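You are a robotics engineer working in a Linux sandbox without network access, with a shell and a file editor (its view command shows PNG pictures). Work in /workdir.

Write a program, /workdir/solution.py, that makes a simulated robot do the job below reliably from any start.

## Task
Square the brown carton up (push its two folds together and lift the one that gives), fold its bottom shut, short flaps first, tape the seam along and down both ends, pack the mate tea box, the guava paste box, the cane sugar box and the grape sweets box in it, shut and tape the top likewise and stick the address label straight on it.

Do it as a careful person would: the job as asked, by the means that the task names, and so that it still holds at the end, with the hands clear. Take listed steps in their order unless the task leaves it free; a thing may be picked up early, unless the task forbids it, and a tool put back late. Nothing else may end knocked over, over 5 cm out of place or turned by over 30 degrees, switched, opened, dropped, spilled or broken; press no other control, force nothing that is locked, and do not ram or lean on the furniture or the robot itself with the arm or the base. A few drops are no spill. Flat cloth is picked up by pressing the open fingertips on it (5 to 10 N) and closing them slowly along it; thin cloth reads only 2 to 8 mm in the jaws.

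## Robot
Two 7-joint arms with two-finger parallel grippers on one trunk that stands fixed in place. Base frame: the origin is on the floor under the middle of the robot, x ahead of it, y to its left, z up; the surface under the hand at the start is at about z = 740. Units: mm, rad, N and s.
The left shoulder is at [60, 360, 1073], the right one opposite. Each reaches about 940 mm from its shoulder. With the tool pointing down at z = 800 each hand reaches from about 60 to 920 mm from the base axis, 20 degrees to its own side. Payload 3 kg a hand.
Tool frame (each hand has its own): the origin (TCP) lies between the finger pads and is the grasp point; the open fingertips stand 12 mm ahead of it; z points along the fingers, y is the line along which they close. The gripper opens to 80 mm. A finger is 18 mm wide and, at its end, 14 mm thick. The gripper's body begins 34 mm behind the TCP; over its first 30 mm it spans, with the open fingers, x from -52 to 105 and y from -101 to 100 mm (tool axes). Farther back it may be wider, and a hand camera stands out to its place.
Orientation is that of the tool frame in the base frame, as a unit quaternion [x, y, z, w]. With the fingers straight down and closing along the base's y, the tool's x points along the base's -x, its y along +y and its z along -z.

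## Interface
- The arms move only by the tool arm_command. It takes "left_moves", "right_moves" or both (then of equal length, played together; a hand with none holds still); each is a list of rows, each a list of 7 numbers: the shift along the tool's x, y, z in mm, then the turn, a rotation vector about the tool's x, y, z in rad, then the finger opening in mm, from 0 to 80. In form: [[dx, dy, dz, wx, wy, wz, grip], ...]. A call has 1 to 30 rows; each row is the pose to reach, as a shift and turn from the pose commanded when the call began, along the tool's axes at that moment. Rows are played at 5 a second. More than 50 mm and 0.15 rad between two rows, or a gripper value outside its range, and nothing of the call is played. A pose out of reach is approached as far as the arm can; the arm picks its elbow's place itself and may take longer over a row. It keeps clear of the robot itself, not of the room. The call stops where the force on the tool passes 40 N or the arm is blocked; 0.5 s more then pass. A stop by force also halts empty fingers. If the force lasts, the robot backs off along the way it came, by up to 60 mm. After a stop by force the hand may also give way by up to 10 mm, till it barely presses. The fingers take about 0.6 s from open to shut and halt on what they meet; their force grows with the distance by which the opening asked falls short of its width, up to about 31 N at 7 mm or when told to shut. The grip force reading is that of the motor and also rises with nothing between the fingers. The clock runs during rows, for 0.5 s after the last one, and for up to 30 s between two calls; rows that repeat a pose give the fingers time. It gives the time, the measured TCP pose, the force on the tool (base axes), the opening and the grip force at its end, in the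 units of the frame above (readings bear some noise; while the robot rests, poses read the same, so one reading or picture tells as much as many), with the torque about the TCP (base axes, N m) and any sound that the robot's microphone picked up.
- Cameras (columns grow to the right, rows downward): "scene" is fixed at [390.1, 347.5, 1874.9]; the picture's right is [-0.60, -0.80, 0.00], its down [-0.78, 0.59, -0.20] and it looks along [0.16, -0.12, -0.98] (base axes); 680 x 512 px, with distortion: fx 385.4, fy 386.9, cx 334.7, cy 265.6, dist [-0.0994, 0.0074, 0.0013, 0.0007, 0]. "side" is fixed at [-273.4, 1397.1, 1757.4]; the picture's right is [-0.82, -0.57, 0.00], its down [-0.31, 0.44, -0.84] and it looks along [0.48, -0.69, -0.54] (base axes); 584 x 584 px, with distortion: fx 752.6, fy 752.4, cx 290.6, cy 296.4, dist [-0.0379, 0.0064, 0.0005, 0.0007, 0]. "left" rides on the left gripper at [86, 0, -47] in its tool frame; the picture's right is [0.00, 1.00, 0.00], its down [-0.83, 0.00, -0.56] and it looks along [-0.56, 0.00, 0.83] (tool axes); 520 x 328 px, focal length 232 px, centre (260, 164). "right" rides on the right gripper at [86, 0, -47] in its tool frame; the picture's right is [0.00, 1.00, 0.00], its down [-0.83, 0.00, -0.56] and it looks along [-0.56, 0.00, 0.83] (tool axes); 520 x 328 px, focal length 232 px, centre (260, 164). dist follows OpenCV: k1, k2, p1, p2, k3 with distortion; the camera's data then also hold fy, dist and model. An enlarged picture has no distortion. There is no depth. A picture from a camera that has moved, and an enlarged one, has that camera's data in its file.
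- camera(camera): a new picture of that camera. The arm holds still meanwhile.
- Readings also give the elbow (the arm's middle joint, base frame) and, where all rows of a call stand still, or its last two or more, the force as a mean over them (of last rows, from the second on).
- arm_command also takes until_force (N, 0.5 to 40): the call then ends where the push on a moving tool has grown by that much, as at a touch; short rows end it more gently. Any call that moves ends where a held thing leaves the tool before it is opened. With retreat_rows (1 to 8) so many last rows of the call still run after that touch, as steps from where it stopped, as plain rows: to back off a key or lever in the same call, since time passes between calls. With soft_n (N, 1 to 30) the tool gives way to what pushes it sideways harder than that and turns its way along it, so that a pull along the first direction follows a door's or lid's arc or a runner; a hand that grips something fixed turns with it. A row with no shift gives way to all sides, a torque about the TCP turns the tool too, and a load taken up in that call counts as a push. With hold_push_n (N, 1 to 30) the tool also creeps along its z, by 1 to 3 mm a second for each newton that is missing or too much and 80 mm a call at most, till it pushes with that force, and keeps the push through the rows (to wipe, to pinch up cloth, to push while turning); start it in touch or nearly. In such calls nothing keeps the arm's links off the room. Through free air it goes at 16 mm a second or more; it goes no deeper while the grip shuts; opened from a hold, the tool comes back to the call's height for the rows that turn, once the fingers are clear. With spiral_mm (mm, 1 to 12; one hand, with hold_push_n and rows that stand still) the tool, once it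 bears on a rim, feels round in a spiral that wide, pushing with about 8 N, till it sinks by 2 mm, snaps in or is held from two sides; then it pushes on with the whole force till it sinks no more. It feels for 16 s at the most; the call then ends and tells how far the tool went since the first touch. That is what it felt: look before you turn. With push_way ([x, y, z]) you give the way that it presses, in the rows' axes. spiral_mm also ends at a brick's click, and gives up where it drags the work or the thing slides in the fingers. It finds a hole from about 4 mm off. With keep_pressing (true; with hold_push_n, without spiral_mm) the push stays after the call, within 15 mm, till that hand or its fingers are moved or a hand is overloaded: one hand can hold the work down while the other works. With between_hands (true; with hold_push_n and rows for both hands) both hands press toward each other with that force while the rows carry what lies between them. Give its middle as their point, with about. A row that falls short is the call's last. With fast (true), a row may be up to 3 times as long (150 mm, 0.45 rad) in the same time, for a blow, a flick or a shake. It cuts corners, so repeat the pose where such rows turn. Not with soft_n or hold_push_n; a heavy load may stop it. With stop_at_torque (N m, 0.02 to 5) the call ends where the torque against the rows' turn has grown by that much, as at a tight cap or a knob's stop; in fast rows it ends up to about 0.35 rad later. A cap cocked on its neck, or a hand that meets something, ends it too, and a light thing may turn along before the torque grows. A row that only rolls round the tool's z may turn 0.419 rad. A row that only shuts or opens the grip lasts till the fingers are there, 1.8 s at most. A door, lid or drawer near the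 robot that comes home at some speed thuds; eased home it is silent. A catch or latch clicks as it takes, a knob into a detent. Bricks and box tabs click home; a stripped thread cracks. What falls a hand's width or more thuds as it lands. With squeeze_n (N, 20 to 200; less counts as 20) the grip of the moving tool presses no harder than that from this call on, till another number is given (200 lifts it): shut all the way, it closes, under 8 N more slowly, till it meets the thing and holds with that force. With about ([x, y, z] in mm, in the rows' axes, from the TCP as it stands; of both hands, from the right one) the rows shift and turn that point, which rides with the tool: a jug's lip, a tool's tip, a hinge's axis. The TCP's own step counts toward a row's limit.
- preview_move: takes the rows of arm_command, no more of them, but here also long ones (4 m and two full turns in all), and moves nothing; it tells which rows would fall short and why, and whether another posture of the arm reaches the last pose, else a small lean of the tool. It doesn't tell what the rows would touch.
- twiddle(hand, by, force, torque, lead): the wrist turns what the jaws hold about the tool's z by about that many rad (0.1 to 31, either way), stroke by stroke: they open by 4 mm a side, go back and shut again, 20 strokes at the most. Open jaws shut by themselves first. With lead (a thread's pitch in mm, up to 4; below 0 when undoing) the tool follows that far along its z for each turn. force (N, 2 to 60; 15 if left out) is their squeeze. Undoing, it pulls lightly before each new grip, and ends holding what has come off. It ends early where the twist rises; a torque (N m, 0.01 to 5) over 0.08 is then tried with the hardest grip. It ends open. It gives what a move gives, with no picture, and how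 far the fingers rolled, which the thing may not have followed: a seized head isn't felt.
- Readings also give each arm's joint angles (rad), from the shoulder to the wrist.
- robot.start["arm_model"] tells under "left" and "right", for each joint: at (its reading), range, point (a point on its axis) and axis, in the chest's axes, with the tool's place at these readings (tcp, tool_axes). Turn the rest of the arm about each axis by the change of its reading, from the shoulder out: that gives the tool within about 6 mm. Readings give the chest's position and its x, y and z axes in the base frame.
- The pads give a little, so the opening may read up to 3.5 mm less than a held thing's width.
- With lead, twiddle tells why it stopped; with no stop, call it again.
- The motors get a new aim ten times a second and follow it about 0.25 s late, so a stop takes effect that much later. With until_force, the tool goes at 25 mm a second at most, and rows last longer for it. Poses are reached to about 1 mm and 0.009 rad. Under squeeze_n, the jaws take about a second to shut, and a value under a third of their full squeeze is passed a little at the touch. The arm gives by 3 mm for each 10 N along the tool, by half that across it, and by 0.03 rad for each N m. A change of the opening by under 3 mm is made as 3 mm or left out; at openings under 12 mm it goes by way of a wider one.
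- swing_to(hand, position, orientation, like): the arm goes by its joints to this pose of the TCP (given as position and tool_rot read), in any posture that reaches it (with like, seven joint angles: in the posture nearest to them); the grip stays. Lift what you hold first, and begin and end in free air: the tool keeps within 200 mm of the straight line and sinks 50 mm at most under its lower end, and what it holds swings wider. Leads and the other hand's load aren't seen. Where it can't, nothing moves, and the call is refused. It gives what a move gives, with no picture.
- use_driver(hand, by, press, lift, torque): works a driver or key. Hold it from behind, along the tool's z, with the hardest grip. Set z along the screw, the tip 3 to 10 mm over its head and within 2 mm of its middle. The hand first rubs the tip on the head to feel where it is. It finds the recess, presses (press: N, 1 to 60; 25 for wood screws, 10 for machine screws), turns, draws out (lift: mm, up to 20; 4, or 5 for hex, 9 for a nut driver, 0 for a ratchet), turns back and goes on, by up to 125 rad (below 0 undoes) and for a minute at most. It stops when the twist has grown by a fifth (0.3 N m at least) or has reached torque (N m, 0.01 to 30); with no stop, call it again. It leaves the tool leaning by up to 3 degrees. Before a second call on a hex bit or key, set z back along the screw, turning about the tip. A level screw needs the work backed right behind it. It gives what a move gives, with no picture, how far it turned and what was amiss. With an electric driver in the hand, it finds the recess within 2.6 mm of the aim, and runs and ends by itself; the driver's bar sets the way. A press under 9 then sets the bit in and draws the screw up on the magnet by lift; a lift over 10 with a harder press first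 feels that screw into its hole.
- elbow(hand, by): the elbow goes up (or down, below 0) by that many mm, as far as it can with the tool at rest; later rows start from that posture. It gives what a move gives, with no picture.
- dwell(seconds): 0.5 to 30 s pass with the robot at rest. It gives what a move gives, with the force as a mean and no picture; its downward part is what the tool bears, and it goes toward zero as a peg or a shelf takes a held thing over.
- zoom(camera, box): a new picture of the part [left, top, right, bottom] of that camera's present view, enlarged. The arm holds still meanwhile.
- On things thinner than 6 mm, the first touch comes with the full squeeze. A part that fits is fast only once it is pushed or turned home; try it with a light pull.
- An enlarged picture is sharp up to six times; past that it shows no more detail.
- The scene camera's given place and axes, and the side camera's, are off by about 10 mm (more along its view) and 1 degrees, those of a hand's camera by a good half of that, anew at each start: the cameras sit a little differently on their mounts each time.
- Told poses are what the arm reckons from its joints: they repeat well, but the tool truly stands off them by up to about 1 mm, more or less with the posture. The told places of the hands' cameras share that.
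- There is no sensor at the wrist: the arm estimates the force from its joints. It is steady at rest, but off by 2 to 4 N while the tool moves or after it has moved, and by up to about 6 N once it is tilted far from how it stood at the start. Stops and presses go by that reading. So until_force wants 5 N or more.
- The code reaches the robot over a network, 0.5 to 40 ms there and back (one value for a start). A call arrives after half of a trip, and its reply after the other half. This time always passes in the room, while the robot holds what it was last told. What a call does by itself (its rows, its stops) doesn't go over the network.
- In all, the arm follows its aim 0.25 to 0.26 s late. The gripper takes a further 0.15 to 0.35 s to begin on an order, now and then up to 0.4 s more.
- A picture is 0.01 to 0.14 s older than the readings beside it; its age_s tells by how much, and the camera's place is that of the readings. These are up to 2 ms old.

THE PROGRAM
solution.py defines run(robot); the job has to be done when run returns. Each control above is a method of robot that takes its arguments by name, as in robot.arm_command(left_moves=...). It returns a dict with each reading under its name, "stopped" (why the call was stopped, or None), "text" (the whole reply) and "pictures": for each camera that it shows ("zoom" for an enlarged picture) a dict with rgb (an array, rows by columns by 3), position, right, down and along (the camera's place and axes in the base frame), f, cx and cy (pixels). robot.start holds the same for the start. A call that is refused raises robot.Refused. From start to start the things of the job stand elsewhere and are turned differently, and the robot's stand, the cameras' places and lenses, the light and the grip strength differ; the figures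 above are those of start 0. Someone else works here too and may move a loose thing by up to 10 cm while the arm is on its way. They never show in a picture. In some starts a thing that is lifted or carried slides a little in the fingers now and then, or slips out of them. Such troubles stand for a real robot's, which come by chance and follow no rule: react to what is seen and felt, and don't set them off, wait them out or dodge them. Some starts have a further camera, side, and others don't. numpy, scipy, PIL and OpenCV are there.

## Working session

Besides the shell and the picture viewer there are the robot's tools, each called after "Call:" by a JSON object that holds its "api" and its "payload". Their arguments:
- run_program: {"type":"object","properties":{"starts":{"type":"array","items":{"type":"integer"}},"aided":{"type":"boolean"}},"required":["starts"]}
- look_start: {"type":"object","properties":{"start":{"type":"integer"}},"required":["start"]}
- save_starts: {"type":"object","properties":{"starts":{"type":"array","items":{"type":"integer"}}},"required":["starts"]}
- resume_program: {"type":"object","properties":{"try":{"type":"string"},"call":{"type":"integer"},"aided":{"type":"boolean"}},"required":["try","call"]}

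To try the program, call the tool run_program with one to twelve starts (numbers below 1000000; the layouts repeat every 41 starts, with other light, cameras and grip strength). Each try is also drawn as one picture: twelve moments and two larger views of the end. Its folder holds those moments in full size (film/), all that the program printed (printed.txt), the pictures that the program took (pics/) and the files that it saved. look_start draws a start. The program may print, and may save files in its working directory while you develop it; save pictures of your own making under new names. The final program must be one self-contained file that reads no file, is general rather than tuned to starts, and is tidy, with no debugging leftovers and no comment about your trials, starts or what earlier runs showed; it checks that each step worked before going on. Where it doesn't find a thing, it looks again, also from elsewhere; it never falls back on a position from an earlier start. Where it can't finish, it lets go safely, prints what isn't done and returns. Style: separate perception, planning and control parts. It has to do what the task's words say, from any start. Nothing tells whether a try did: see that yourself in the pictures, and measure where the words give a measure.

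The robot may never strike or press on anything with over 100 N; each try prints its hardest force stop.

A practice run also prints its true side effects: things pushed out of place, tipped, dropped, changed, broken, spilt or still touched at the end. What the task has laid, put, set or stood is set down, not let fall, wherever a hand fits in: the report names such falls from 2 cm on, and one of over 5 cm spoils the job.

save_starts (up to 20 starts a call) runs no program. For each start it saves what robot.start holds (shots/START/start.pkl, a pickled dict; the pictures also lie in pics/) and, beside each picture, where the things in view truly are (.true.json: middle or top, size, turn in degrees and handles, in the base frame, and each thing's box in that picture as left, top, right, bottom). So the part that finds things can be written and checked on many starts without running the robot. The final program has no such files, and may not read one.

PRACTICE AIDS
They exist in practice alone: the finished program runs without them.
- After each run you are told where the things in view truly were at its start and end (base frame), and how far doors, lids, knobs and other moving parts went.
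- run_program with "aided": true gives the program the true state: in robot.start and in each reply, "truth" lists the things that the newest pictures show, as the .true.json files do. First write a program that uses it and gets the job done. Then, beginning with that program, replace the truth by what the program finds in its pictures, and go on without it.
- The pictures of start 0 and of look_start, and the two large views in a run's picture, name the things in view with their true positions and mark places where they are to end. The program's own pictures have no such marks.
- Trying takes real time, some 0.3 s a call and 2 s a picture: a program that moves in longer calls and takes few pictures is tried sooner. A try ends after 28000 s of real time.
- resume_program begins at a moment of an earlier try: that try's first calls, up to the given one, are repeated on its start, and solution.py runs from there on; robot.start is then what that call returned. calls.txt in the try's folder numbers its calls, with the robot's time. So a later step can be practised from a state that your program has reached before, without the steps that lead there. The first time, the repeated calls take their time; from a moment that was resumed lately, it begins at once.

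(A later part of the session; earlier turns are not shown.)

Call:
{"api": "run_program", "payload": {"starts": [0], "aided": true}}

```text
start 0: the program ran to its end; ended at 5 s after 15 calls; force stops 0; side effects: none; picture: runs/004_start0/film.png
truly, at the start (base frame, mm): brown carton middle [575.0, 155.0, 742.0], turned -90.0 degrees; mate tea box middle [506.0, 385.0, 759.0], turned -136.0 degrees; brown carton inside top [520.0, 155.0, 818.0], turned -90.0 degrees; guava paste box middle [439.0, 528.0, 757.0], turned 87.0 degrees; cane sugar box middle [619.0, 355.0, 755.0], turned -63.0 degrees; grape sweets box middle [719.0, 391.0, 756.0], turned 103.0 degrees; address label middle [565.0, -370.0, 815.0], turned -90.0 degrees; brown carton back top flap middle [674.0, 5.0, 751.0], turned to 0.0 degrees (shut 90.0, open 0.0); brown carton back wall middle [575.0, 5.0, 751.0], turned to 178.0 degrees (shut 90.0, open 0.0); red tape gun middle [614.0, -218.0, 769.0], turned 5.0 degrees; brown carton back bottom flap middle [476.0, 5.0, 751.0], turned to 0.0 degrees (shut 90.0, open 0.0); brown carton front top flap middle [674.0, 155.0, 742.0], turned to 0.0 degrees (shut 90.0, open 0.0); brown carton left top flap middle [670.0, 190.0, 748.0], turned to 0.0 degrees (shut 90.0, open 0.0); brown carton left bottom flap middle [480.0, 190.0, 748.0], turned to 0.0 degrees (shut 90.0, open 0.0); table football ball middle [557.0, 554.0, 763.0], turned -176.0 degrees; brown carton left wall middle [575.0, 190.0, 748.0], turned to 2.0 degrees (shut 90.0, open 0.0)
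truly, at the end (base frame, mm): brown carton middle [575.0, 155.0, 742.0], turned -90.0 degrees; mate tea box middle [506.0, 385.0, 759.0], turned -136.0 degrees; brown carton inside top [520.0, 155.0, 818.0], turned -90.0 degrees; guava paste box middle [439.0, 528.0, 757.0], turned 87.0 degrees; cane sugar box middle [619.0, 355.0, 755.0], turned -63.0 degrees; grape sweets box middle [719.0, 391.0, 756.0], turned 103.0 degrees; address label middle [565.0, -370.0, 815.0], turned -90.0 degrees; label feeder middle [591.0, -370.0, 777.0], turned -90.0 degrees; red tape gun middle [614.0, -218.0, 769.0], turned 5.0 degrees; brown carton left bottom flap middle [480.0, 190.0, 748.0], turned to 0.0 degrees (shut 90.0, open 0.0); table football ball middle [557.0, 554.0, 763.0], turned -176.0 degrees; brown carton left wall middle [575.0, 190.0, 748.0], turned to 2.0 degrees (shut 90.0, open 0.0); small wooden dish middle [560.0, 560.0, 754.0], turned -90.0 degrees; brown carton front bottom flap middle [476.0, 155.0, 742.0], turned to 0.0 degrees (shut 90.0, open 0.0); brown carton left top flap middle [670.0, 190.0, 748.0], turned to 0.0 degrees (shut 90.0, open 0.0); brown carton right bottom flap middle [480.0, -30.0, 744.0], turned to -0.0 degrees (shut 90.0, open 0.0)
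truly, parts that move: brown carton back top flap turns from 90 (shut) to 0 (open) degrees: 0 at the start, 0 to 0 on the way, 0 at the end; brown carton back wall turns from 90 (shut) to 0 (open) degrees: 178 at the start, 178 to 178 on the way, 178 at the end; brown carton back bottom flap turns from 90 (shut) to 0 (open) degrees: 0 at the start, 0 to 0 on the way, 0 at the end; brown carton front top flap turns from 90 (shut) to 0 (open) degrees: 0 at the start, 0 to 0 on the way, 0 at the end; brown carton left top flap turns from 90 (shut) to 0 (open) degrees: 0 at the start, 0 to 0 on the way, 0 at the end; brown carton left bottom flap turns from 90 (shut) to 0 (open) degrees: 0 at the start, 0 to 0 on the way, 0 at the end; brown carton left wall turns from 90 (shut) to 0 (open) degrees: 2 at the start, 2 to 2 on the way, 2 at the end; brown carton front bottom flap turns from 90 (shut) to 0 (open) degrees: 0 at the start, 0 to 0 on the way, 0 at the end
/workdir/runs/004_start0 ['.link', 'solution.py', 'printed.txt', 'pics'] 3.13.15 (main, Aug  5 2026, 12:25:43) [GCC 15.3.0]
['Refused', 'start']
dict_keys(['stopped', 'text', '3.63 times; it has an f, cx and cy of its own', 'truth', 'pictures'])
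3.63 times; it has an f, cx and cy of its own
{'position': array([-273.4, 1397.1, 1757.4]), 'right': array([-0.8228, -0.5683,  0.    ]), 'down': array([-0.307 ,  0.4444, -0.8416]), 'along': array([ 0.4783, -0.6925, -0.5401]), 'f': 2731.2, 'cx': 695.1, 'cy': 607.0, 'age_s': 0.034, 'rgb': (584, 584, 3)}
clock: 1.2
left_position: [473.8, 367.1, 1035.2]
left_tool_rot: [0.0, 1.0, 0.0, -0.001]
left_contact_force: [-0.1, -0.1, -0.1]
left_moment: [0.02, 0.02, 0.0]
left_grip_width: 80.0
left_grip_force: 0.1
left_joint angles: [-0.059, -0.361, 0.042, 2.55, 0.017, 0.955, -0.031]
left_elbow: [26.0, 355.0, 1398.1]
right_position: [659.9, -10.2, 1059.8]
right_tool_rot: [0.0, 0.984, 0.001, 0.175]
right_contact_force: [-0.1, -1.2, -2.0]
right_moment: [0.27, -0.15, 0.12]
right_grip_width: 80.0
right_grip_force: 0.1
right_joint angles: [0.607, 0.311, -0.054, 1.775, -0.241, 0.768, 0.709]
right_elbow: [206.1, -263.8, 1348.9]
chest position: [-0.2, 0.1, 1073.2]
chest axes: [[1.0, 0.0, 0.0001], [0.0, 1.0, 0.0001], [-0.0001, -0.0001, 1.0]]
taken
clock: 5.2
left_position: [474.0, 367.2, 1035.2]
left_tool_rot: [0.0, 1.0, 0.0, -0.001]
left_contact_force: [-0.6, -0.6, -0.2]
left_moment: [0.05, -0.03, -0.02]
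left_grip_width: 80.0
left_grip_force: 0.2
left_joint angles: [-0.059, -0.361, 0.042, 2.55, 0.017, 0.955, -0.031]
left_elbow: [26.0, 355.0, 1398.1]
right_position: [478.9, -369.4, 939.8]
right_tool_rot: [-0.002, 0.999, 0.001, 0.047]
right_contact_force: [0.9, -1.9, -3.1]
right_moment: [0.15, -0.02, 0.2]
right_grip_width: 80.0
right_grip_force: 0.1
right_joint angles: [-0.089, -0.199, 0.07, 2.709, 0.033, 0.538, -0.051]
right_elbow: [79.0, -355.8, 1399.0]
right joints allow a turn about the tool's z of: [2.269, -4.363]
chest position: [0.0, -0.0, 1073.2]
chest axes: [[1.0, 0.0, -0.0001], [0.0, 1.0, 0.0001], [0.0001, -0.0001, 1.0]] dict_keys([])
```

```bash
cd /workdir; ls runs runs/004_start0 runs/004_start0/*/; cat runs/004_start0/calls.txt
```

```text
runs:
004_start0

runs/004_start0:
calls.txt
film
film.png
pics
printed.txt
solution.py

runs/004_start0/film/:
00_0s.png
01_0s.png
02_0s.png
03_5s.png
04_5s.png
05_5s.png
06_5s.png
07_5s.png
08_5s.png
09_5s.png
10_5s.png
11_5s.png

runs/004_start0/pics/:
000_left.json
000_left.png
000_right.json
000_right.png
000_scene.json
000_scene.png
000_side.json
000_side.png
001_zoom.json
001_zoom.png
003_right.json
003_right.png
004_zoom.json
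004_zoom.png
005_zoom.json
005_zoom.png
006_zoom.json
006_zoom.png
007_zoom.json
007_zoom.png
008_zoom.json
008_zoom.png
010_right.json
010_right.png
011_zoom.json
011_zoom.png
013_right.json
013_right.png
014_zoom.json
014_zoom.png
1 0.0 s zoom
2 1.2 s swing_to
3 1.2 s camera
4 1.2 s zoom
5 1.2 s zoom
6 1.3 s zoom
7 1.3 s zoom
8 1.3 s zoom
9 2.8 s swing_to
10 2.8 s camera
11 2.8 s zoom
12 4.4 s swing_to
13 4.5 s camera
14 4.5 s zoom
15 5.2 s arm_command
```

View /workdir/runs/004_start0/pics/001_zoom.png

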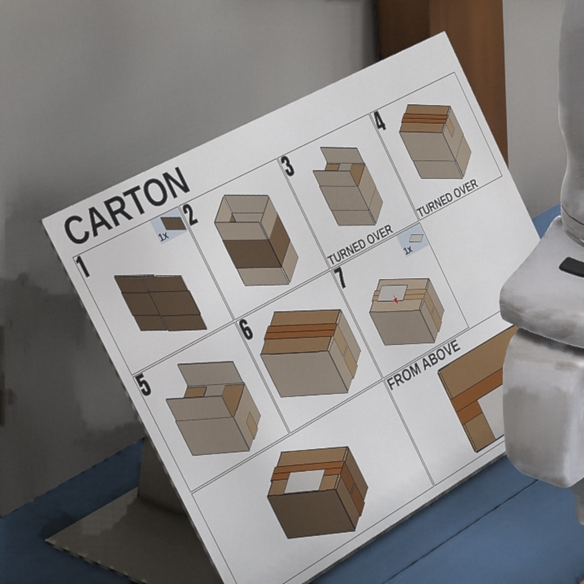

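```bash
cd /workdir; cat > dev/mont.py <<'E'
import sys
from PIL import Image, ImageDraw
def mont(files,out,cols=2,rot=0,scale=1.0):
    ims=[Image.open(f).convert('RGB') for f in files]
    if rot: ims=[i.rotate(rot,expand=True) for i in ims]
    if scale!=1: ims=[i.resize((int(i.width*scale),int(i.height*scale)),Image.LANCZOS) for i in ims]
    w=max(i.width for i in ims);h=max(i.height for i in ims)
    rows=(len(ims)+cols-1)//cols
    M=Image.new('RGB',(w*cols,h*rows))
    for k,i in enumerate(ims):
        ImageDraw.Draw(i).text((3,3),files[k].split('/')[-1],fill=(255,255,0))
        M.paste(i,((k%cols)*w,(k//cols)*h))
    M.save(out)
if __name__=='__main__':
    mont(sys.argv[4:],'/workdir/dev/m.png',int(sys.argv[1]),int(sys.argv[2]),float(sys.argv[3]))
E
P=runs/004_start0/pics; python3 dev/mont.py 3 180 1 $P/003_right.png $P/004_zoom.png $P/005_zoom.png $P/006_zoom.png $P/007_zoom.png $P/008_zoom.png $P/010_right.png $P/011_zoom.png $P/013_right.png $P/014_zoom.png
```

```text
(no output)
```

View /workdir/dev/m.png

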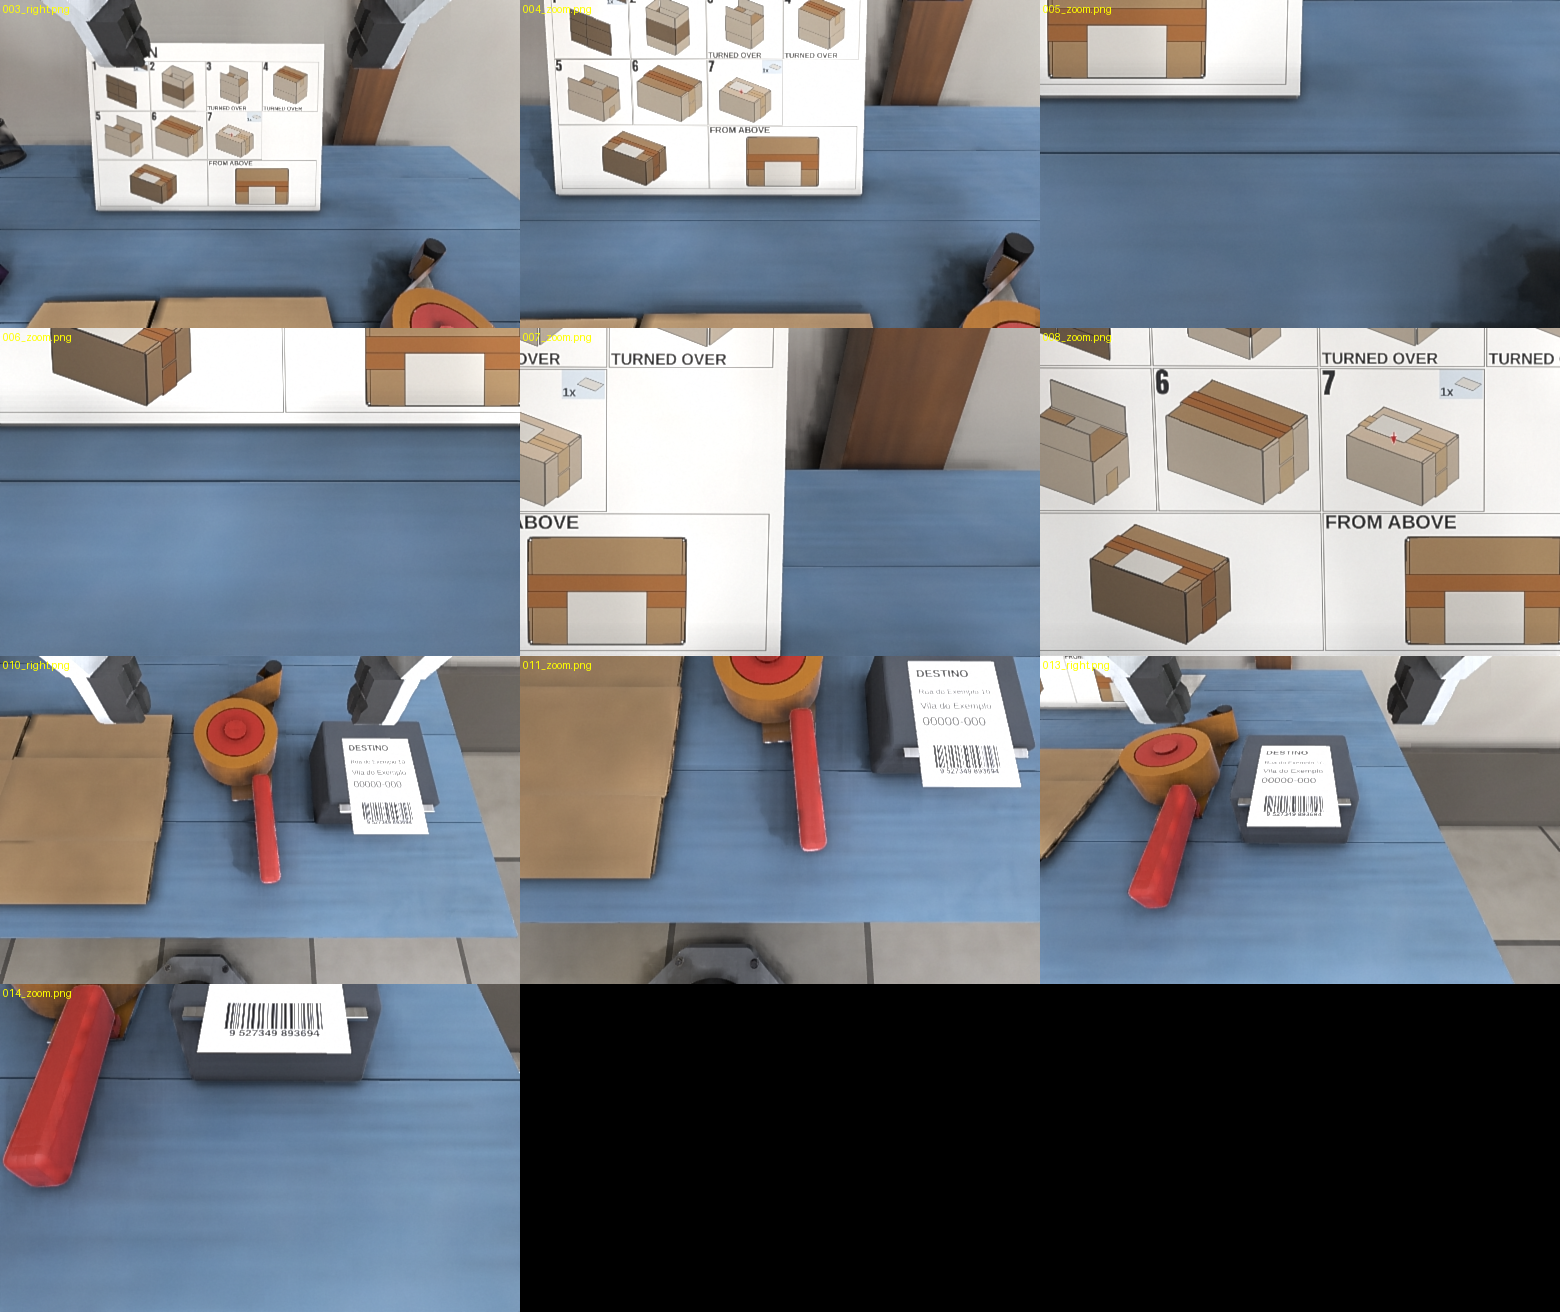

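```bash
mkdir -p /workdir/dev && cd /workdir/dev && cat > lib.py <<'E'
import numpy as np, time, json, pickle
import cv2
from scipy.spatial.transform import Rotation as Rot, Slerp
np.set_printoptions(precision=1,suppress=True,linewidth=200)
V=lambda *a: np.array(a,float)
def unit(v): v=np.asarray(v,float); return v/np.linalg.norm(v)
def T(R=None,p=(0,0,0)):
    M=np.eye(4)
    if R is not None: M[:3,:3]=R
    M[:3,3]=p; return M
def rot(ax,deg): return Rot.from_rotvec(unit(ax)*np.radians(deg)).as_matrix()
Rx=lambda d:rot((1,0,0),d); Ry=lambda d:rot((0,1,0),d); Rz=lambda d:rot((0,0,1),d)
DOWN=np.diag([-1.,1,-1])
def axes(z,y=None,x=None):
    z=unit(z)
    if y is not None:
        y=unit(y-z*np.dot(y,z)); x=np.cross(y,z)
    else:
        x=unit(x-z*np.dot(x,z)); y=np.cross(z,x)
    return np.c_[x,y,z]
def inv(M): return T(M[:3,:3].T,-M[:3,:3].T@M[:3,3])
def app(M,p): return np.asarray(p,float)@M[:3,:3].T+M[:3,3]
def shift(M,d): N=M.copy(); N[:3,3]+=d; return N
def local(M,d): return M@T(None,d)
def about(M,pt,ax,deg):
    R=rot(ax,deg); pt=np.asarray(pt,float); return T(R,pt-R@pt)@M
def blend(A,B,s):
    w=Rot.from_matrix(A[:3,:3].T@B[:3,:3]).as_rotvec()
    return T(A[:3,:3]@Rot.from_rotvec(w*s).as_matrix(),A[:3,3]+(B[:3,3]-A[:3,3])*s)
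def gap(A,B): return np.linalg.norm(A[:3,3]-B[:3,3]),Rot.from_matrix(A[:3,:3].T@B[:3,:3]).magnitude()
CAM_P=V(86,0,-47); CAM_R=np.c_[V(0,1,0),V(-.8271,0,-.562),V(-.562,0,.8271)]
def look_pose(target,along,dist,down=(1,0,0)):
    a=unit(along); d=unit(np.asarray(down,float)-a*np.dot(down,a)); r=np.cross(d,a)
    R=np.c_[r,d,a]@CAM_R.T; R=Rot.from_matrix(R).as_matrix()
    return T(R,np.asarray(target,float)-a*dist-R@CAM_P)
HANDS=('left','right')
class Bot:
    def __init__(s,robot):
        s.r=robot; s.last=robot.start; s.truth={}; s.n=0
        s.cmd={h:s.pose(h) for h in HANDS}; s.grip={h:float(min(80,max(0,s.last[h+'_grip_width']))) for h in HANDS}
        s.note(robot.start)
    def note(s,r):
        if 'truth' in r:
            t=r['truth']; t=t['things'] if isinstance(t,dict) else t
            s.fresh={o['name']:o for o in t}; s.truth.update(s.fresh)
        if 'left_position' in r: s.last=r
        return r
    def call(s,name,**k):
        s.n+=1
        return s.note(getattr(s.r,name)(**k))
    def pose(s,h): return T(Rot.from_quat(s.last[h+'_tool_rot']).as_matrix(),s.last[h+'_position'])
    def force(s,h): return np.array(s.last[h+'_contact_force'])
    def width(s,h): return s.last[h+'_grip_width']
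    def joints(s,h): return np.array(s.last[h+'_joint angles'])
    def show(s,tag=''):
        r=s.last
        extra=[l for l in r['text'].split('\n') if not l.startswith(('clock','left_','right_','chest','left joints','right joints'))]
        print('#%d %s t=%.0f'%(s.n,tag,r['clock']),' | '.join('%s p=%s F=%s w=%.1f'%(h[0],s.pose(h)[:3,3],s.force(h),s.width(h)) for h in HANDS),r['stopped'] or '',extra or '')
    def swing(s,h,P,like=None):
        k={} if like is None else dict(like=[float(v) for v in like])
        r=s.call('swing_to',hand=h,position=P[:3,3].tolist(),orientation=Rot.from_matrix(P[:3,:3]).as_quat().tolist(),**k)
        s.cmd[h]=s.pose(h) if r['stopped'] else P.copy()
        return r
    def go(s,left=None,right=None,gl=None,gr=None,step=30,turn=0.12,hold=0,**opt):
        """left/right: pose or list of poses (equal length), played together"""
        P={h:(None if p is None else [p] if isinstance(p,np.ndarray) else list(p)) for h,p in (('left',left),('right',right))}
        for h,g in (('left',gl),('right',gr)):
            if g is not None:
                s.grip[h]=g
        n=max([len(p) for p in P.values() if p] or [1])
        for h,g in (('left',gl),('right',gr)):
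            if g is not None and P[h] is None: P[h]=[s.cmd[h]]*n
        P={h:p for h,p in P.items() if p}
        rows={h:[] for h in P}; prev={h:s.cmd[h] for h in P}
        for i in range(n):
            m=max(1,int(np.ceil(max(max(gap(prev[h],P[h][i])[0]/step,gap(prev[h],P[h][i])[1]/turn) for h in P)-1e-6)))
            for h in P:
                rows[h]+=[blend(prev[h],P[h][i],(j+1)/m) for j in range(m)]; prev[h]=P[h][i]
        for h in P: rows[h]+=[rows[h][-1]]*hold
        N=len(next(iter(rows.values()))); k=int(np.ceil(N/30)); size=int(np.ceil(N/k))
        for a in range(0,N,size):
            args={}
            for h in P:
                I=inv(s.cmd[h]); out=[]
                for Q in rows[h][a:a+size]:
                    D=I@Q; out.append([*map(float,D[:3,3]),*map(float,Rot.from_matrix(D[:3,:3]).as_rotvec()),float(s.grip[h])])
                args[h+'_moves']=out
            r=s.call('arm_command',**args,**opt)
            soft=any(k in opt for k in('soft_n','hold_push_n'))
            for h in P: s.cmd[h]=s.pose(h) if (r['stopped'] or soft) else rows[h][a:a+size][-1]
            if r['stopped']: break
        return r
    def move(s,h,P=None,g=None,**k):
        return s.go(**{h:P,'g'+h[0]:g},**k)
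    def pic(s,c): return s.call('camera',camera=c)['pictures'][c]
    def zoom(s,c,box): return s.call('zoom',camera=c,box=[int(v) for v in box])['pictures']['zoom']
    def zoom_at(s,c,pt,half):
        cam=s.r.start['pictures'][c] if c in s.r.start.get('pictures',{}) else None
        if cam is None: cam=s.__dict__.setdefault('_cams',{}).get(c) or s.pic(c); s._cams[c]=cam
        d=np.asarray(pt,float)-cam['position']; z=d@cam['along']
        u=cam['cx']+cam['f']*(d@cam['right'])/z; v=cam['cy']+cam['f']*(d@cam['down'])/z
        H,W=cam['rgb'].shape[:2]; a=half*cam['f']/z; b=a*H/W
        return s.zoom(c,[max(0,u-a),max(0,v-b),min(W,u+a),min(H,v+b)])
    def carton(s,tag=''):
        t=s.fresh; c=t.get('brown carton')
        print('  ',tag,'carton',c and (c['centre'],c['yaw'],c['tilt']),{k.replace('brown carton ','').replace(' flap',''):v['now'] for k,v in sorted(t.items()) if 'now' in v})
E
cat > build.sh <<'E'
#!/bin/bash
# usage: build.sh exp.py  -> solution.py = lib + experiment
cd /workdir/dev; cat lib.py "$@" > ../solution.py; python3 -m py_compile ../solution.py && echo built
E
chmod +x build.sh
cat > e1.py <<'E'
def run(robot):
    b=Bot(robot); t0=time.time()
    print(type(robot.start['truth']))
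    for tg,al,d in [((720,-190,770),(0,0,-1),230),((620,-215,770),(0,0,-1),230),((720,-190,770),(0.6,0,-1),220),((700,-200,770),(0.3,-1,-.7),230),((620,-215,770),(0.3,-1,-.6),260),((700,-200,770),(0.3,1,-.9),230),((620,-215,770),(0.3,1,-1.2),260),((540,-370,800),(1,0,-.35),200),((540,-370,800),(0.3,1,-.4),200)]:
        P=look_pose(tg,al,d,down=(0,0,1) if abs(unit(al)[2])<.95 else (1,0,0))
        try:
            b.swing('right',shift(b.cmd['right'],V(0,0,60)))
            b.swing('right',shift(P,V(0,0,60))); b.move('right',P); b.show()
            b.zoom('right',[130,82,390,246])
        except robot.Refused as e: print('refused',e)
    print(time.time()-t0)
E
./build.sh e1.py
```

```text
built
```

Call:
{"api": "run_program", "payload": {"starts": [0], "aided": true}}

```text
start 0: the program ran to its end; ended at 39 s after 34 calls; force stops 0; side effects: none; picture: runs/005_start0/film.png
truly, at the start (base frame, mm): brown carton middle [575.0, 155.0, 742.0], turned -90.0 degrees; mate tea box middle [506.0, 385.0, 759.0], turned -136.0 degrees; brown carton inside top [520.0, 155.0, 818.0], turned -90.0 degrees; guava paste box middle [439.0, 528.0, 757.0], turned 87.0 degrees; cane sugar box middle [619.0, 355.0, 755.0], turned -63.0 degrees; grape sweets box middle [719.0, 391.0, 756.0], turned 103.0 degrees; address label middle [565.0, -370.0, 815.0], turned -90.0 degrees; brown carton back top flap middle [674.0, 5.0, 751.0], turned to 0.0 degrees (shut 90.0, open 0.0); brown carton back wall middle [575.0, 5.0, 751.0], turned to 178.0 degrees (shut 90.0, open 0.0); red tape gun middle [614.0, -218.0, 769.0], turned 5.0 degrees; brown carton back bottom flap middle [476.0, 5.0, 751.0], turned to 0.0 degrees (shut 90.0, open 0.0);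 brown carton front top flap middle [674.0, 155.0, 742.0], turned to 0.0 degrees (shut 90.0, open 0.0); brown carton left top flap middle [670.0, 190.0, 748.0], turned to 0.0 degrees (shut 90.0, open 0.0); brown carton left bottom flap middle [480.0, 190.0, 748.0], turned to 0.0 degrees (shut 90.0, open 0.0); table football ball middle [557.0, 554.0, 763.0], turned -176.0 degrees; brown carton left wall middle [575.0, 190.0, 748.0], turned to 2.0 degrees (shut 90.0, open 0.0)
truly, at the end (base frame, mm): brown carton middle [575.0, 155.0, 742.0], turned -90.0 degrees; mate tea box middle [506.0, 385.0, 759.0], turned -136.0 degrees; brown carton inside top [520.0, 155.0, 818.0], turned -90.0 degrees; guava paste box middle [439.0, 528.0, 757.0], turned 87.0 degrees; cane sugar box middle [619.0, 355.0, 755.0], turned -63.0 degrees; grape sweets box middle [719.0, 391.0, 756.0], turned 103.0 degrees; address label middle [565.0, -370.0, 815.0], turned -90.0 degrees; label feeder middle [591.0, -370.0, 777.0], turned -90.0 degrees; red tape gun middle [614.0, -218.0, 769.0], turned 5.0 degrees; brown carton left bottom flap middle [480.0, 190.0, 748.0], turned to 0.0 degrees (shut 90.0, open 0.0); table football ball middle [557.0, 554.0, 763.0], turned -176.0 degrees; brown carton left wall middle [575.0, 190.0, 748.0], turned to 2.0 degrees (shut 90.0, open 0.0); small wooden dish middle [560.0, 560.0, 754.0], turned -90.0 degrees; brown carton front bottom flap middle [476.0, 155.0, 742.0], turned to 0.0 degrees (shut 90.0, open 0.0); brown carton left top flap middle [670.0, 190.0, 748.0], turned to 0.0 degrees (shut 90.0, open 0.0); brown carton front top flap middle [674.0, 155.0, 742.0], turned to 0.0 degrees (shut 90.0, open 0.0)
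truly, parts that move: brown carton back top flap turns from 90 (shut) to 0 (open) degrees: 0 at the start, 0 to 0 on the way, 0 at the end; brown carton back wall turns from 90 (shut) to 0 (open) degrees: 178 at the start, 178 to 178 on the way, 178 at the end; brown carton back bottom flap turns from 90 (shut) to 0 (open) degrees: 0 at the start, 0 to 0 on the way, 0 at the end; brown carton front top flap turns from 90 (shut) to 0 (open) degrees: 0 at the start, 0 to 0 on the way, 0 at the end; brown carton left top flap turns from 90 (shut) to 0 (open) degrees: 0 at the start, 0 to 0 on the way, 0 at the end; brown carton left bottom flap turns from 90 (shut) to 0 (open) degrees: 0 at the start, 0 to 0 on the way, 0 at the end; brown carton left wall turns from 90 (shut) to 0 (open) degrees: 2 at the start, 2 to 2 on the way, 2 at the end; brown carton front bottom flap turns from 90 (shut) to 0 (open) degrees: 0 at the start, 0 to 0 on the way, 0 at the end
<class 'list'>
refused it found no way there; nothing moved
#5  t=4 l p=[ 473.9  367.3 1035.3] F=[ 0.1 -0.4  0.1] w=80.0 | r p=[ 664.3 -215.2  912.6] F=[2.4 0.2 1.7] w=80.0  
#9  t=8 l p=[ 473.9  367.3 1035.3] F=[0.2 0.  0.1] w=80.0 | r p=[ 689.9 -189.9  907. ] F=[ 1.9 -1.7 -1.7] w=80.0  
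#13  t=12 l p=[ 474.   367.2 1035.4] F=[ 0.1  0.2 -0.1] w=80.0 | r p=[ 672.9 -110.1  886.9] F=[ 1.3  0.  -0.3] w=80.0  
#17  t=17 l p=[ 474.   367.2 1035.3] F=[0.5 0.8 0.2] w=80.0 | r p=[583.5 -93.4 894.2] F=[ 1.9 -0.4 -2.9] w=80.0  
#21  t=23 l p=[ 474.   367.3 1035.3] F=[ 0.3  1.3 -0.2] w=80.0 | r p=[ 676.9 -274.8  897.2] F=[ 2.1  0.1 -1. ] w=80.0  
#25  t=26 l p=[ 474.   367.3 1035.3] F=[0.3 1.5 0.1] w=80.0 | r p=[ 596.7 -290.6  929.6] F=[ 0.6 -0.1 -2.5] w=80.0  
#29  t=31 l p=[ 474.1  367.5 1035.2] F=[-1.   0.4  1.4] w=80.0 | r p=[ 450.3 -369.6  900.9] F=[ 0.2 -1.6 -1.4] w=80.0  ['right hand out of reach, approached as far as the arm can: row 2 (row 2: joint 4, 6 at its end (1 is at the shoulder); short by 21.0 mm and 0.017 rad)']
#33  t=39 l p=[ 473.9  367.5 1035.3] F=[-0.3  0.3  1. ] w=80.0 | r p=[ 514.5 -455.8  882.5] F=[ 0.6  0.1 -0.3] w=80.0  
34.622233390808105
```

```bash
cd /workdir; python3 dev/mont.py 3 180 1 runs/005_start0/pics/*zoom.png
```

```text
(no output)
```

View /workdir/dev/m.png

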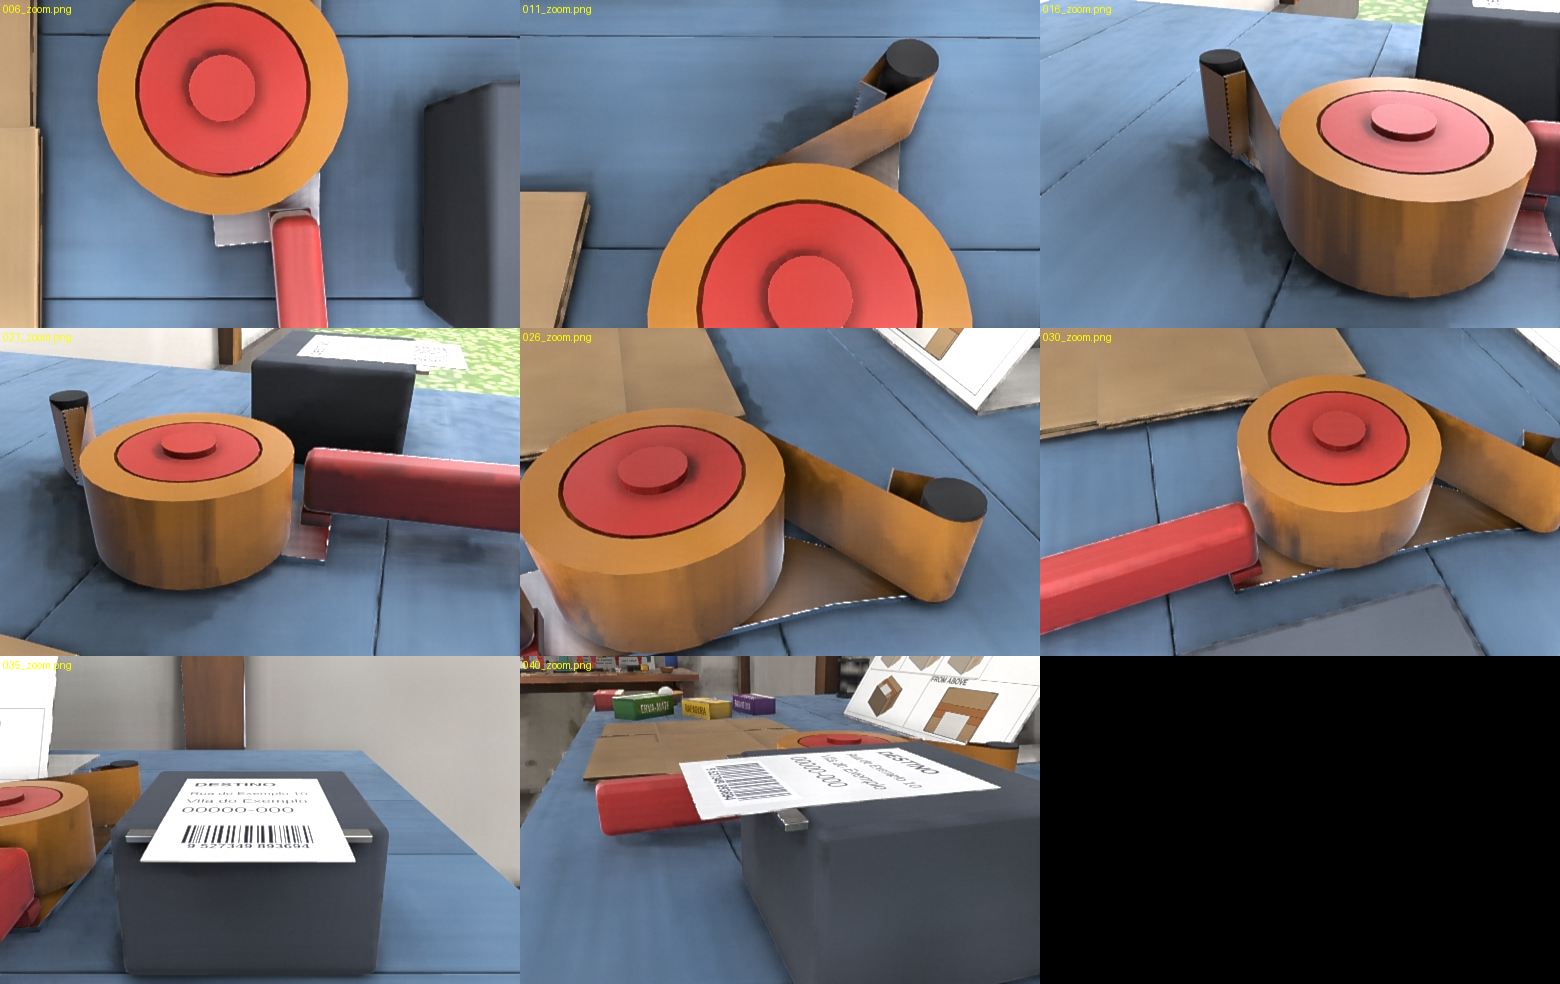

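```bash
cd /workdir/dev && cat > e1.py <<'E'
def run(robot):
    b=Bot(robot); t0=time.time()
    b.swing('right',T(DOWN,(600,-200,1000)))
    for tg,al,d,bx in [((745,-225,790),(0.02,0,-1),170,[173,109,347,219]),((745,-225,790),(0.3,0,-1),170,[173,109,347,219]),((640,-215,770),(0,0,-1),330,[60,38,460,290]),((520,-243,770),(0.02,0,-1),230,[130,82,390,246]),((745,-220,775),(0.5,-1,-.6),170,[173,109,347,219])]:
        P=look_pose(tg,al,d,down=(0,0,1) if abs(unit(al)[2])<.95 else (1,0,0))
        b.move('right',shift(b.cmd['right'],V(0,0,60)))
        b.move('right',shift(P,V(0,0,60))); b.move('right',P); b.show()
        b.zoom('right',bx)
    print(time.time()-t0)
E
./build.sh e1.py
cat > viz.py <<'E'
import json,numpy as np,cv2
def load(p):
    c=json.load(open(p.replace('.png','.json'))); c={k:(np.array(v) if isinstance(v,list) else v) for k,v in c.items()}
    c['rgb']=cv2.imread(p)[:,:,::-1].copy(); return c
def project(c,P):
    d=np.asarray(P,float)-c['position']; z=d@c['along']; x=d@c['right']/z; y=d@c['down']/z
    if 'dist' in c:
        k1,k2,p1,p2,k3=c['dist']; r=x*x+y*y; g=1+k1*r+k2*r*r+k3*r**3
        x,y=x*g+2*p1*x*y+p2*(r+2*x*x),y*g+p1*(r+2*y*y)+2*p2*x*y
    return np.stack([c['cx']+c['f']*x,c['cy']+c.get('fy',c['f'])*y],-1)
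def ortho(c,z,x0,x1,y0,y1,k=4,grid=10):
    xs=np.arange(x1,x0,-1/k); ys=np.arange(y1,y0,-1/k)
    Y,X=np.meshgrid(ys,xs); uv=project(c,np.stack([X,Y,np.full_like(X,z)],-1)).astype(np.float32)-.5
    im=cv2.remap(c['rgb'],uv[...,0],uv[...,1],cv2.INTER_CUBIC)
    if grid:
        o=im.copy()
        for x in range(int(np.ceil(x0/grid))*grid,x1,grid):
            cv2.line(o,(0,int((x1-x)*k)),(im.shape[1],int((x1-x)*k)),(255,255,0),1)
        for y in range(int(np.ceil(y0/grid))*grid,y1,grid):
            cv2.line(o,(int((y1-y)*k),0),(int((y1-y)*k),im.shape[0]),(255,255,0),1)
        im=cv2.addWeighted(im,.75,o,.25,0)
        for x in range(int(np.ceil(x0/grid))*grid,x1,grid): cv2.putText(im,str(x),(0,int((x1-x)*k)),0,.35,(255,255,0))
        for y in range(int(np.ceil(y0/grid))*grid,y1,grid): cv2.putText(im,str(y),(int((y1-y)*k),10),0,.35,(255,255,0))
    return im
def save(im,p='/workdir/dev/m.png'): cv2.imwrite(p,np.ascontiguousarray(im[:,:,::-1]))
def hcat(ims):
    h=max(i.shape[0] for i in ims); return np.hstack([np.pad(i,((0,h-i.shape[0]),(0,2),(0,0))) for i in ims])
def vcat(ims):
    w=max(i.shape[1] for i in ims); return np.vstack([np.pad(i,((0,2),(0,w-i.shape[1]),(0,0))) for i in ims])
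E
```

```text
built
```

Call:
{"api": "run_program", "payload": {"starts": [0]}}

```text
start 0: the program ran to its end; ended at 24 s after 21 calls; force stops 0; side effects: none; picture: runs/006_start0/film.png
truly, at the start (base frame, mm): brown carton middle [575.0, 155.0, 742.0], turned -90.0 degrees; mate tea box middle [506.0, 385.0, 759.0], turned -136.0 degrees; brown carton inside top [520.0, 155.0, 818.0], turned -90.0 degrees; guava paste box middle [439.0, 528.0, 757.0], turned 87.0 degrees; cane sugar box middle [619.0, 355.0, 755.0], turned -63.0 degrees; grape sweets box middle [719.0, 391.0, 756.0], turned 103.0 degrees; address label middle [565.0, -370.0, 815.0], turned -90.0 degrees; brown carton back top flap middle [674.0, 5.0, 751.0], turned to 0.0 degrees (shut 90.0, open 0.0); brown carton back wall middle [575.0, 5.0, 751.0], turned to 178.0 degrees (shut 90.0, open 0.0); red tape gun middle [614.0, -218.0, 769.0], turned 5.0 degrees; brown carton back bottom flap middle [476.0, 5.0, 751.0], turned to 0.0 degrees (shut 90.0, open 0.0); brown carton front top flap middle [674.0, 155.0, 742.0], turned to 0.0 degrees (shut 90.0, open 0.0); brown carton left top flap middle [670.0, 190.0, 748.0], turned to 0.0 degrees (shut 90.0, open 0.0); brown carton left bottom flap middle [480.0, 190.0, 748.0], turned to 0.0 degrees (shut 90.0, open 0.0); table football ball middle [557.0, 554.0, 763.0], turned -176.0 degrees; brown carton left wall middle [575.0, 190.0, 748.0], turned to 2.0 degrees (shut 90.0, open 0.0)
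truly, at the end (base frame, mm): brown carton middle [575.0, 155.0, 742.0], turned -90.0 degrees; mate tea box middle [506.0, 385.0, 759.0], turned -136.0 degrees; brown carton inside top [520.0, 155.0, 818.0], turned -90.0 degrees; guava paste box middle [439.0, 528.0, 757.0], turned 87.0 degrees; cane sugar box middle [619.0, 355.0, 755.0], turned -63.0 degrees; grape sweets box middle [719.0, 391.0, 756.0], turned 103.0 degrees; address label middle [565.0, -370.0, 815.0], turned -90.0 degrees; red tape gun middle [614.0, -218.0, 769.0], turned 5.0 degrees; brown carton back top flap middle [674.0, 5.0, 751.0], turned to 0.0 degrees (shut 90.0, open 0.0); brown carton back wall middle [575.0, 5.0, 751.0], turned to 178.0 degrees (shut 90.0, open 0.0); label feeder middle [591.0, -370.0, 777.0], turned -90.0 degrees; brown carton back bottom flap middle [476.0, 5.0, 751.0], turned to 0.0 degrees (shut 90.0, open 0.0); brown carton left bottom flap middle [480.0, 190.0, 748.0], turned to 0.0 degrees (shut 90.0, open 0.0); table football ball middle [557.0, 554.0, 763.0], turned -176.0 degrees; brown carton front top flap middle [674.0, 155.0, 742.0], turned to 0.0 degrees (shut 90.0, open 0.0); brown carton left wall middle [575.0, 190.0, 748.0], turned to 2.0 degrees (shut 90.0, open 0.0)
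truly, parts that move: brown carton back top flap turns from 90 (shut) to 0 (open) degrees: 0 at the start, 0 to 0 on the way, 0 at the end; brown carton back wall turns from 90 (shut) to 0 (open) degrees: 178 at the start, 178 to 178 on the way, 178 at the end; brown carton back bottom flap turns from 90 (shut) to 0 (open) degrees: 0 at the start, 0 to 0 on the way, 0 at the end; brown carton front top flap turns from 90 (shut) to 0 (open) degrees: 0 at the start, 0 to 0 on the way, 0 at the end; brown carton left top flap turns from 90 (shut) to 0 (open) degrees: 0 at the start, 0 to 0 on the way, 0 at the end; brown carton left bottom flap turns from 90 (shut) to 0 (open) degrees: 0 at the start, 0 to 0 on the way, 0 at the end; brown carton left wall turns from 90 (shut) to 0 (open) degrees: 2 at the start, 2 to 2 on the way, 2 at the end; brown carton front bottom flap turns from 90 (shut) to 0 (open) degrees: 0 at the start, 0 to 0 on the way, 0 at the end
#4  t=7 l p=[ 474.2  367.  1035.1] F=[-0.4  0.8  0.7] w=80.0 | r p=[ 754.1 -218.3  900.7] F=[ 1.3 -0.2 -0.9] w=80.0  
#8  t=11 l p=[ 474.   367.2 1035.1] F=[-0.8  0.7  0.3] w=80.0 | r p=[ 730.1 -219.8  908.3] F=[ 2.  -0.5 -2.9] w=80.0  
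#12  t=15 l p=[ 474.   367.2 1035.1] F=[-0.8  1.1  0. ] w=80.0 | r p=[ 634.  -209.7 1027.1] F=[ 1.3  0.2 -0.9] w=80.0  
#16  t=19 l p=[ 474.   367.2 1035.2] F=[-0.8  1.  -0.2] w=80.0 | r p=[ 525.4 -237.4  913.2] F=[ 2.  -0.2 -1.1] w=80.0  
#20  t=24 l p=[ 473.7  367.1 1035.2] F=[-0.7  0.9 -0.1] w=80.0 | r p=[ 691.2 -168.7  874.4] F=[ 0.2 -1.4 -1.4] w=80.0  
22.61092472076416
```

```bash
cd /workdir/dev; python3 - <<'E'
from viz import *
import glob
F=sorted(glob.glob('../runs/006_start0/pics/*zoom.png')); C=[load(f) for f in F]
a=ortho(C[0],796,700,790,-270,-170,5); b=ortho(C[1],796,700,790,-270,-170,5)
c=ortho(C[2],795,520,790,-290,-130,2.5,20); d=ortho(C[3],784,440,600,-300,-180,2.5,10)
save(vcat([hcat([a,b,C[4]['rgb'][::-1,::-1]]),hcat([c,d])]))
E
```

```text
(no output)
```

View /workdir/dev/m.png

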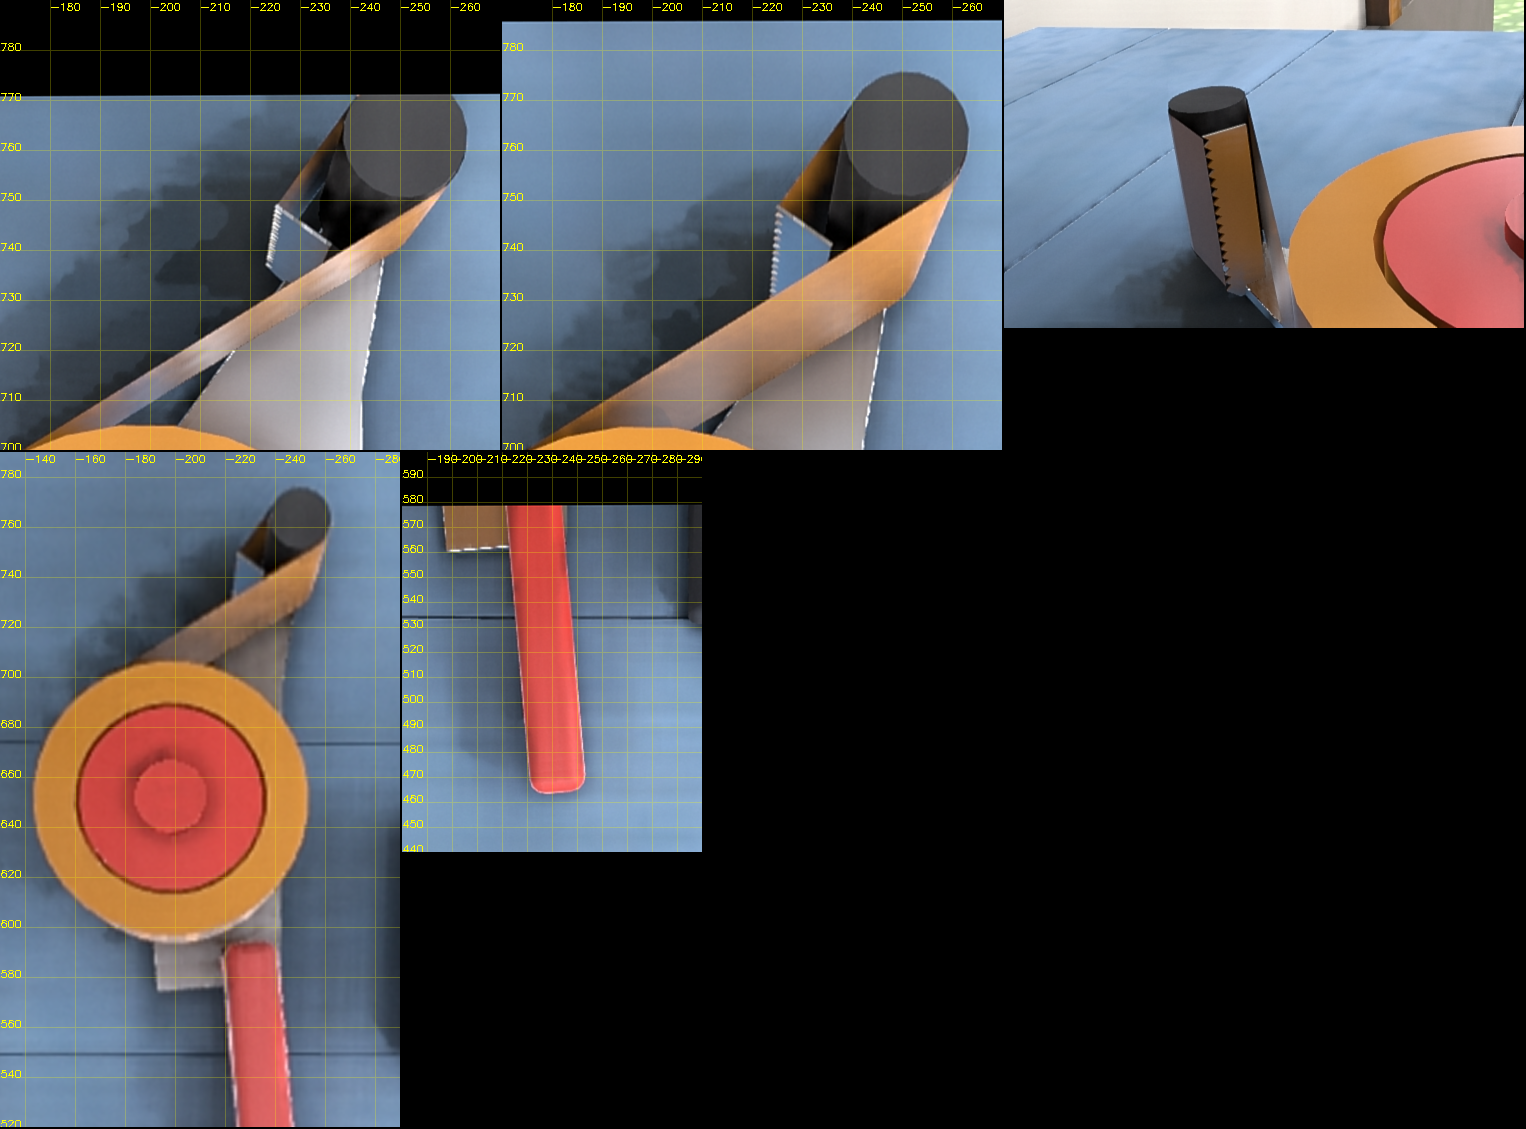

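```bash
cd /workdir/dev && cat > e1.py <<'E'
def run(robot):
    b=Bot(robot); t0=time.time()
    # look at the hand's shape with the other hand's camera
    b.swing('right',T(DOWN,(560,-100,1000)))
    b.swing('left',look_pose((560,-100,1060),(0,-1,0),420,down=(0,0,1))); b.show()
    b.zoom('left',[130,82,390,246])
    b.move('right',T(Rz(90)@DOWN,(560,-100,1000)),g=30); b.zoom('left',[130,82,390,246])
    b.move('right',T(Rz(-90)@DOWN,(560,-100,1000)),g=0); b.zoom('left',[130,82,390,246])
    b.zoom('left',[215,110,305,166])
    b.move('right',T(DOWN,(560,-100,1000)),g=0); b.zoom('left',[215,110,305,166])
    b.pic('right')
E
./build.sh e1.py
```

```text
built
```

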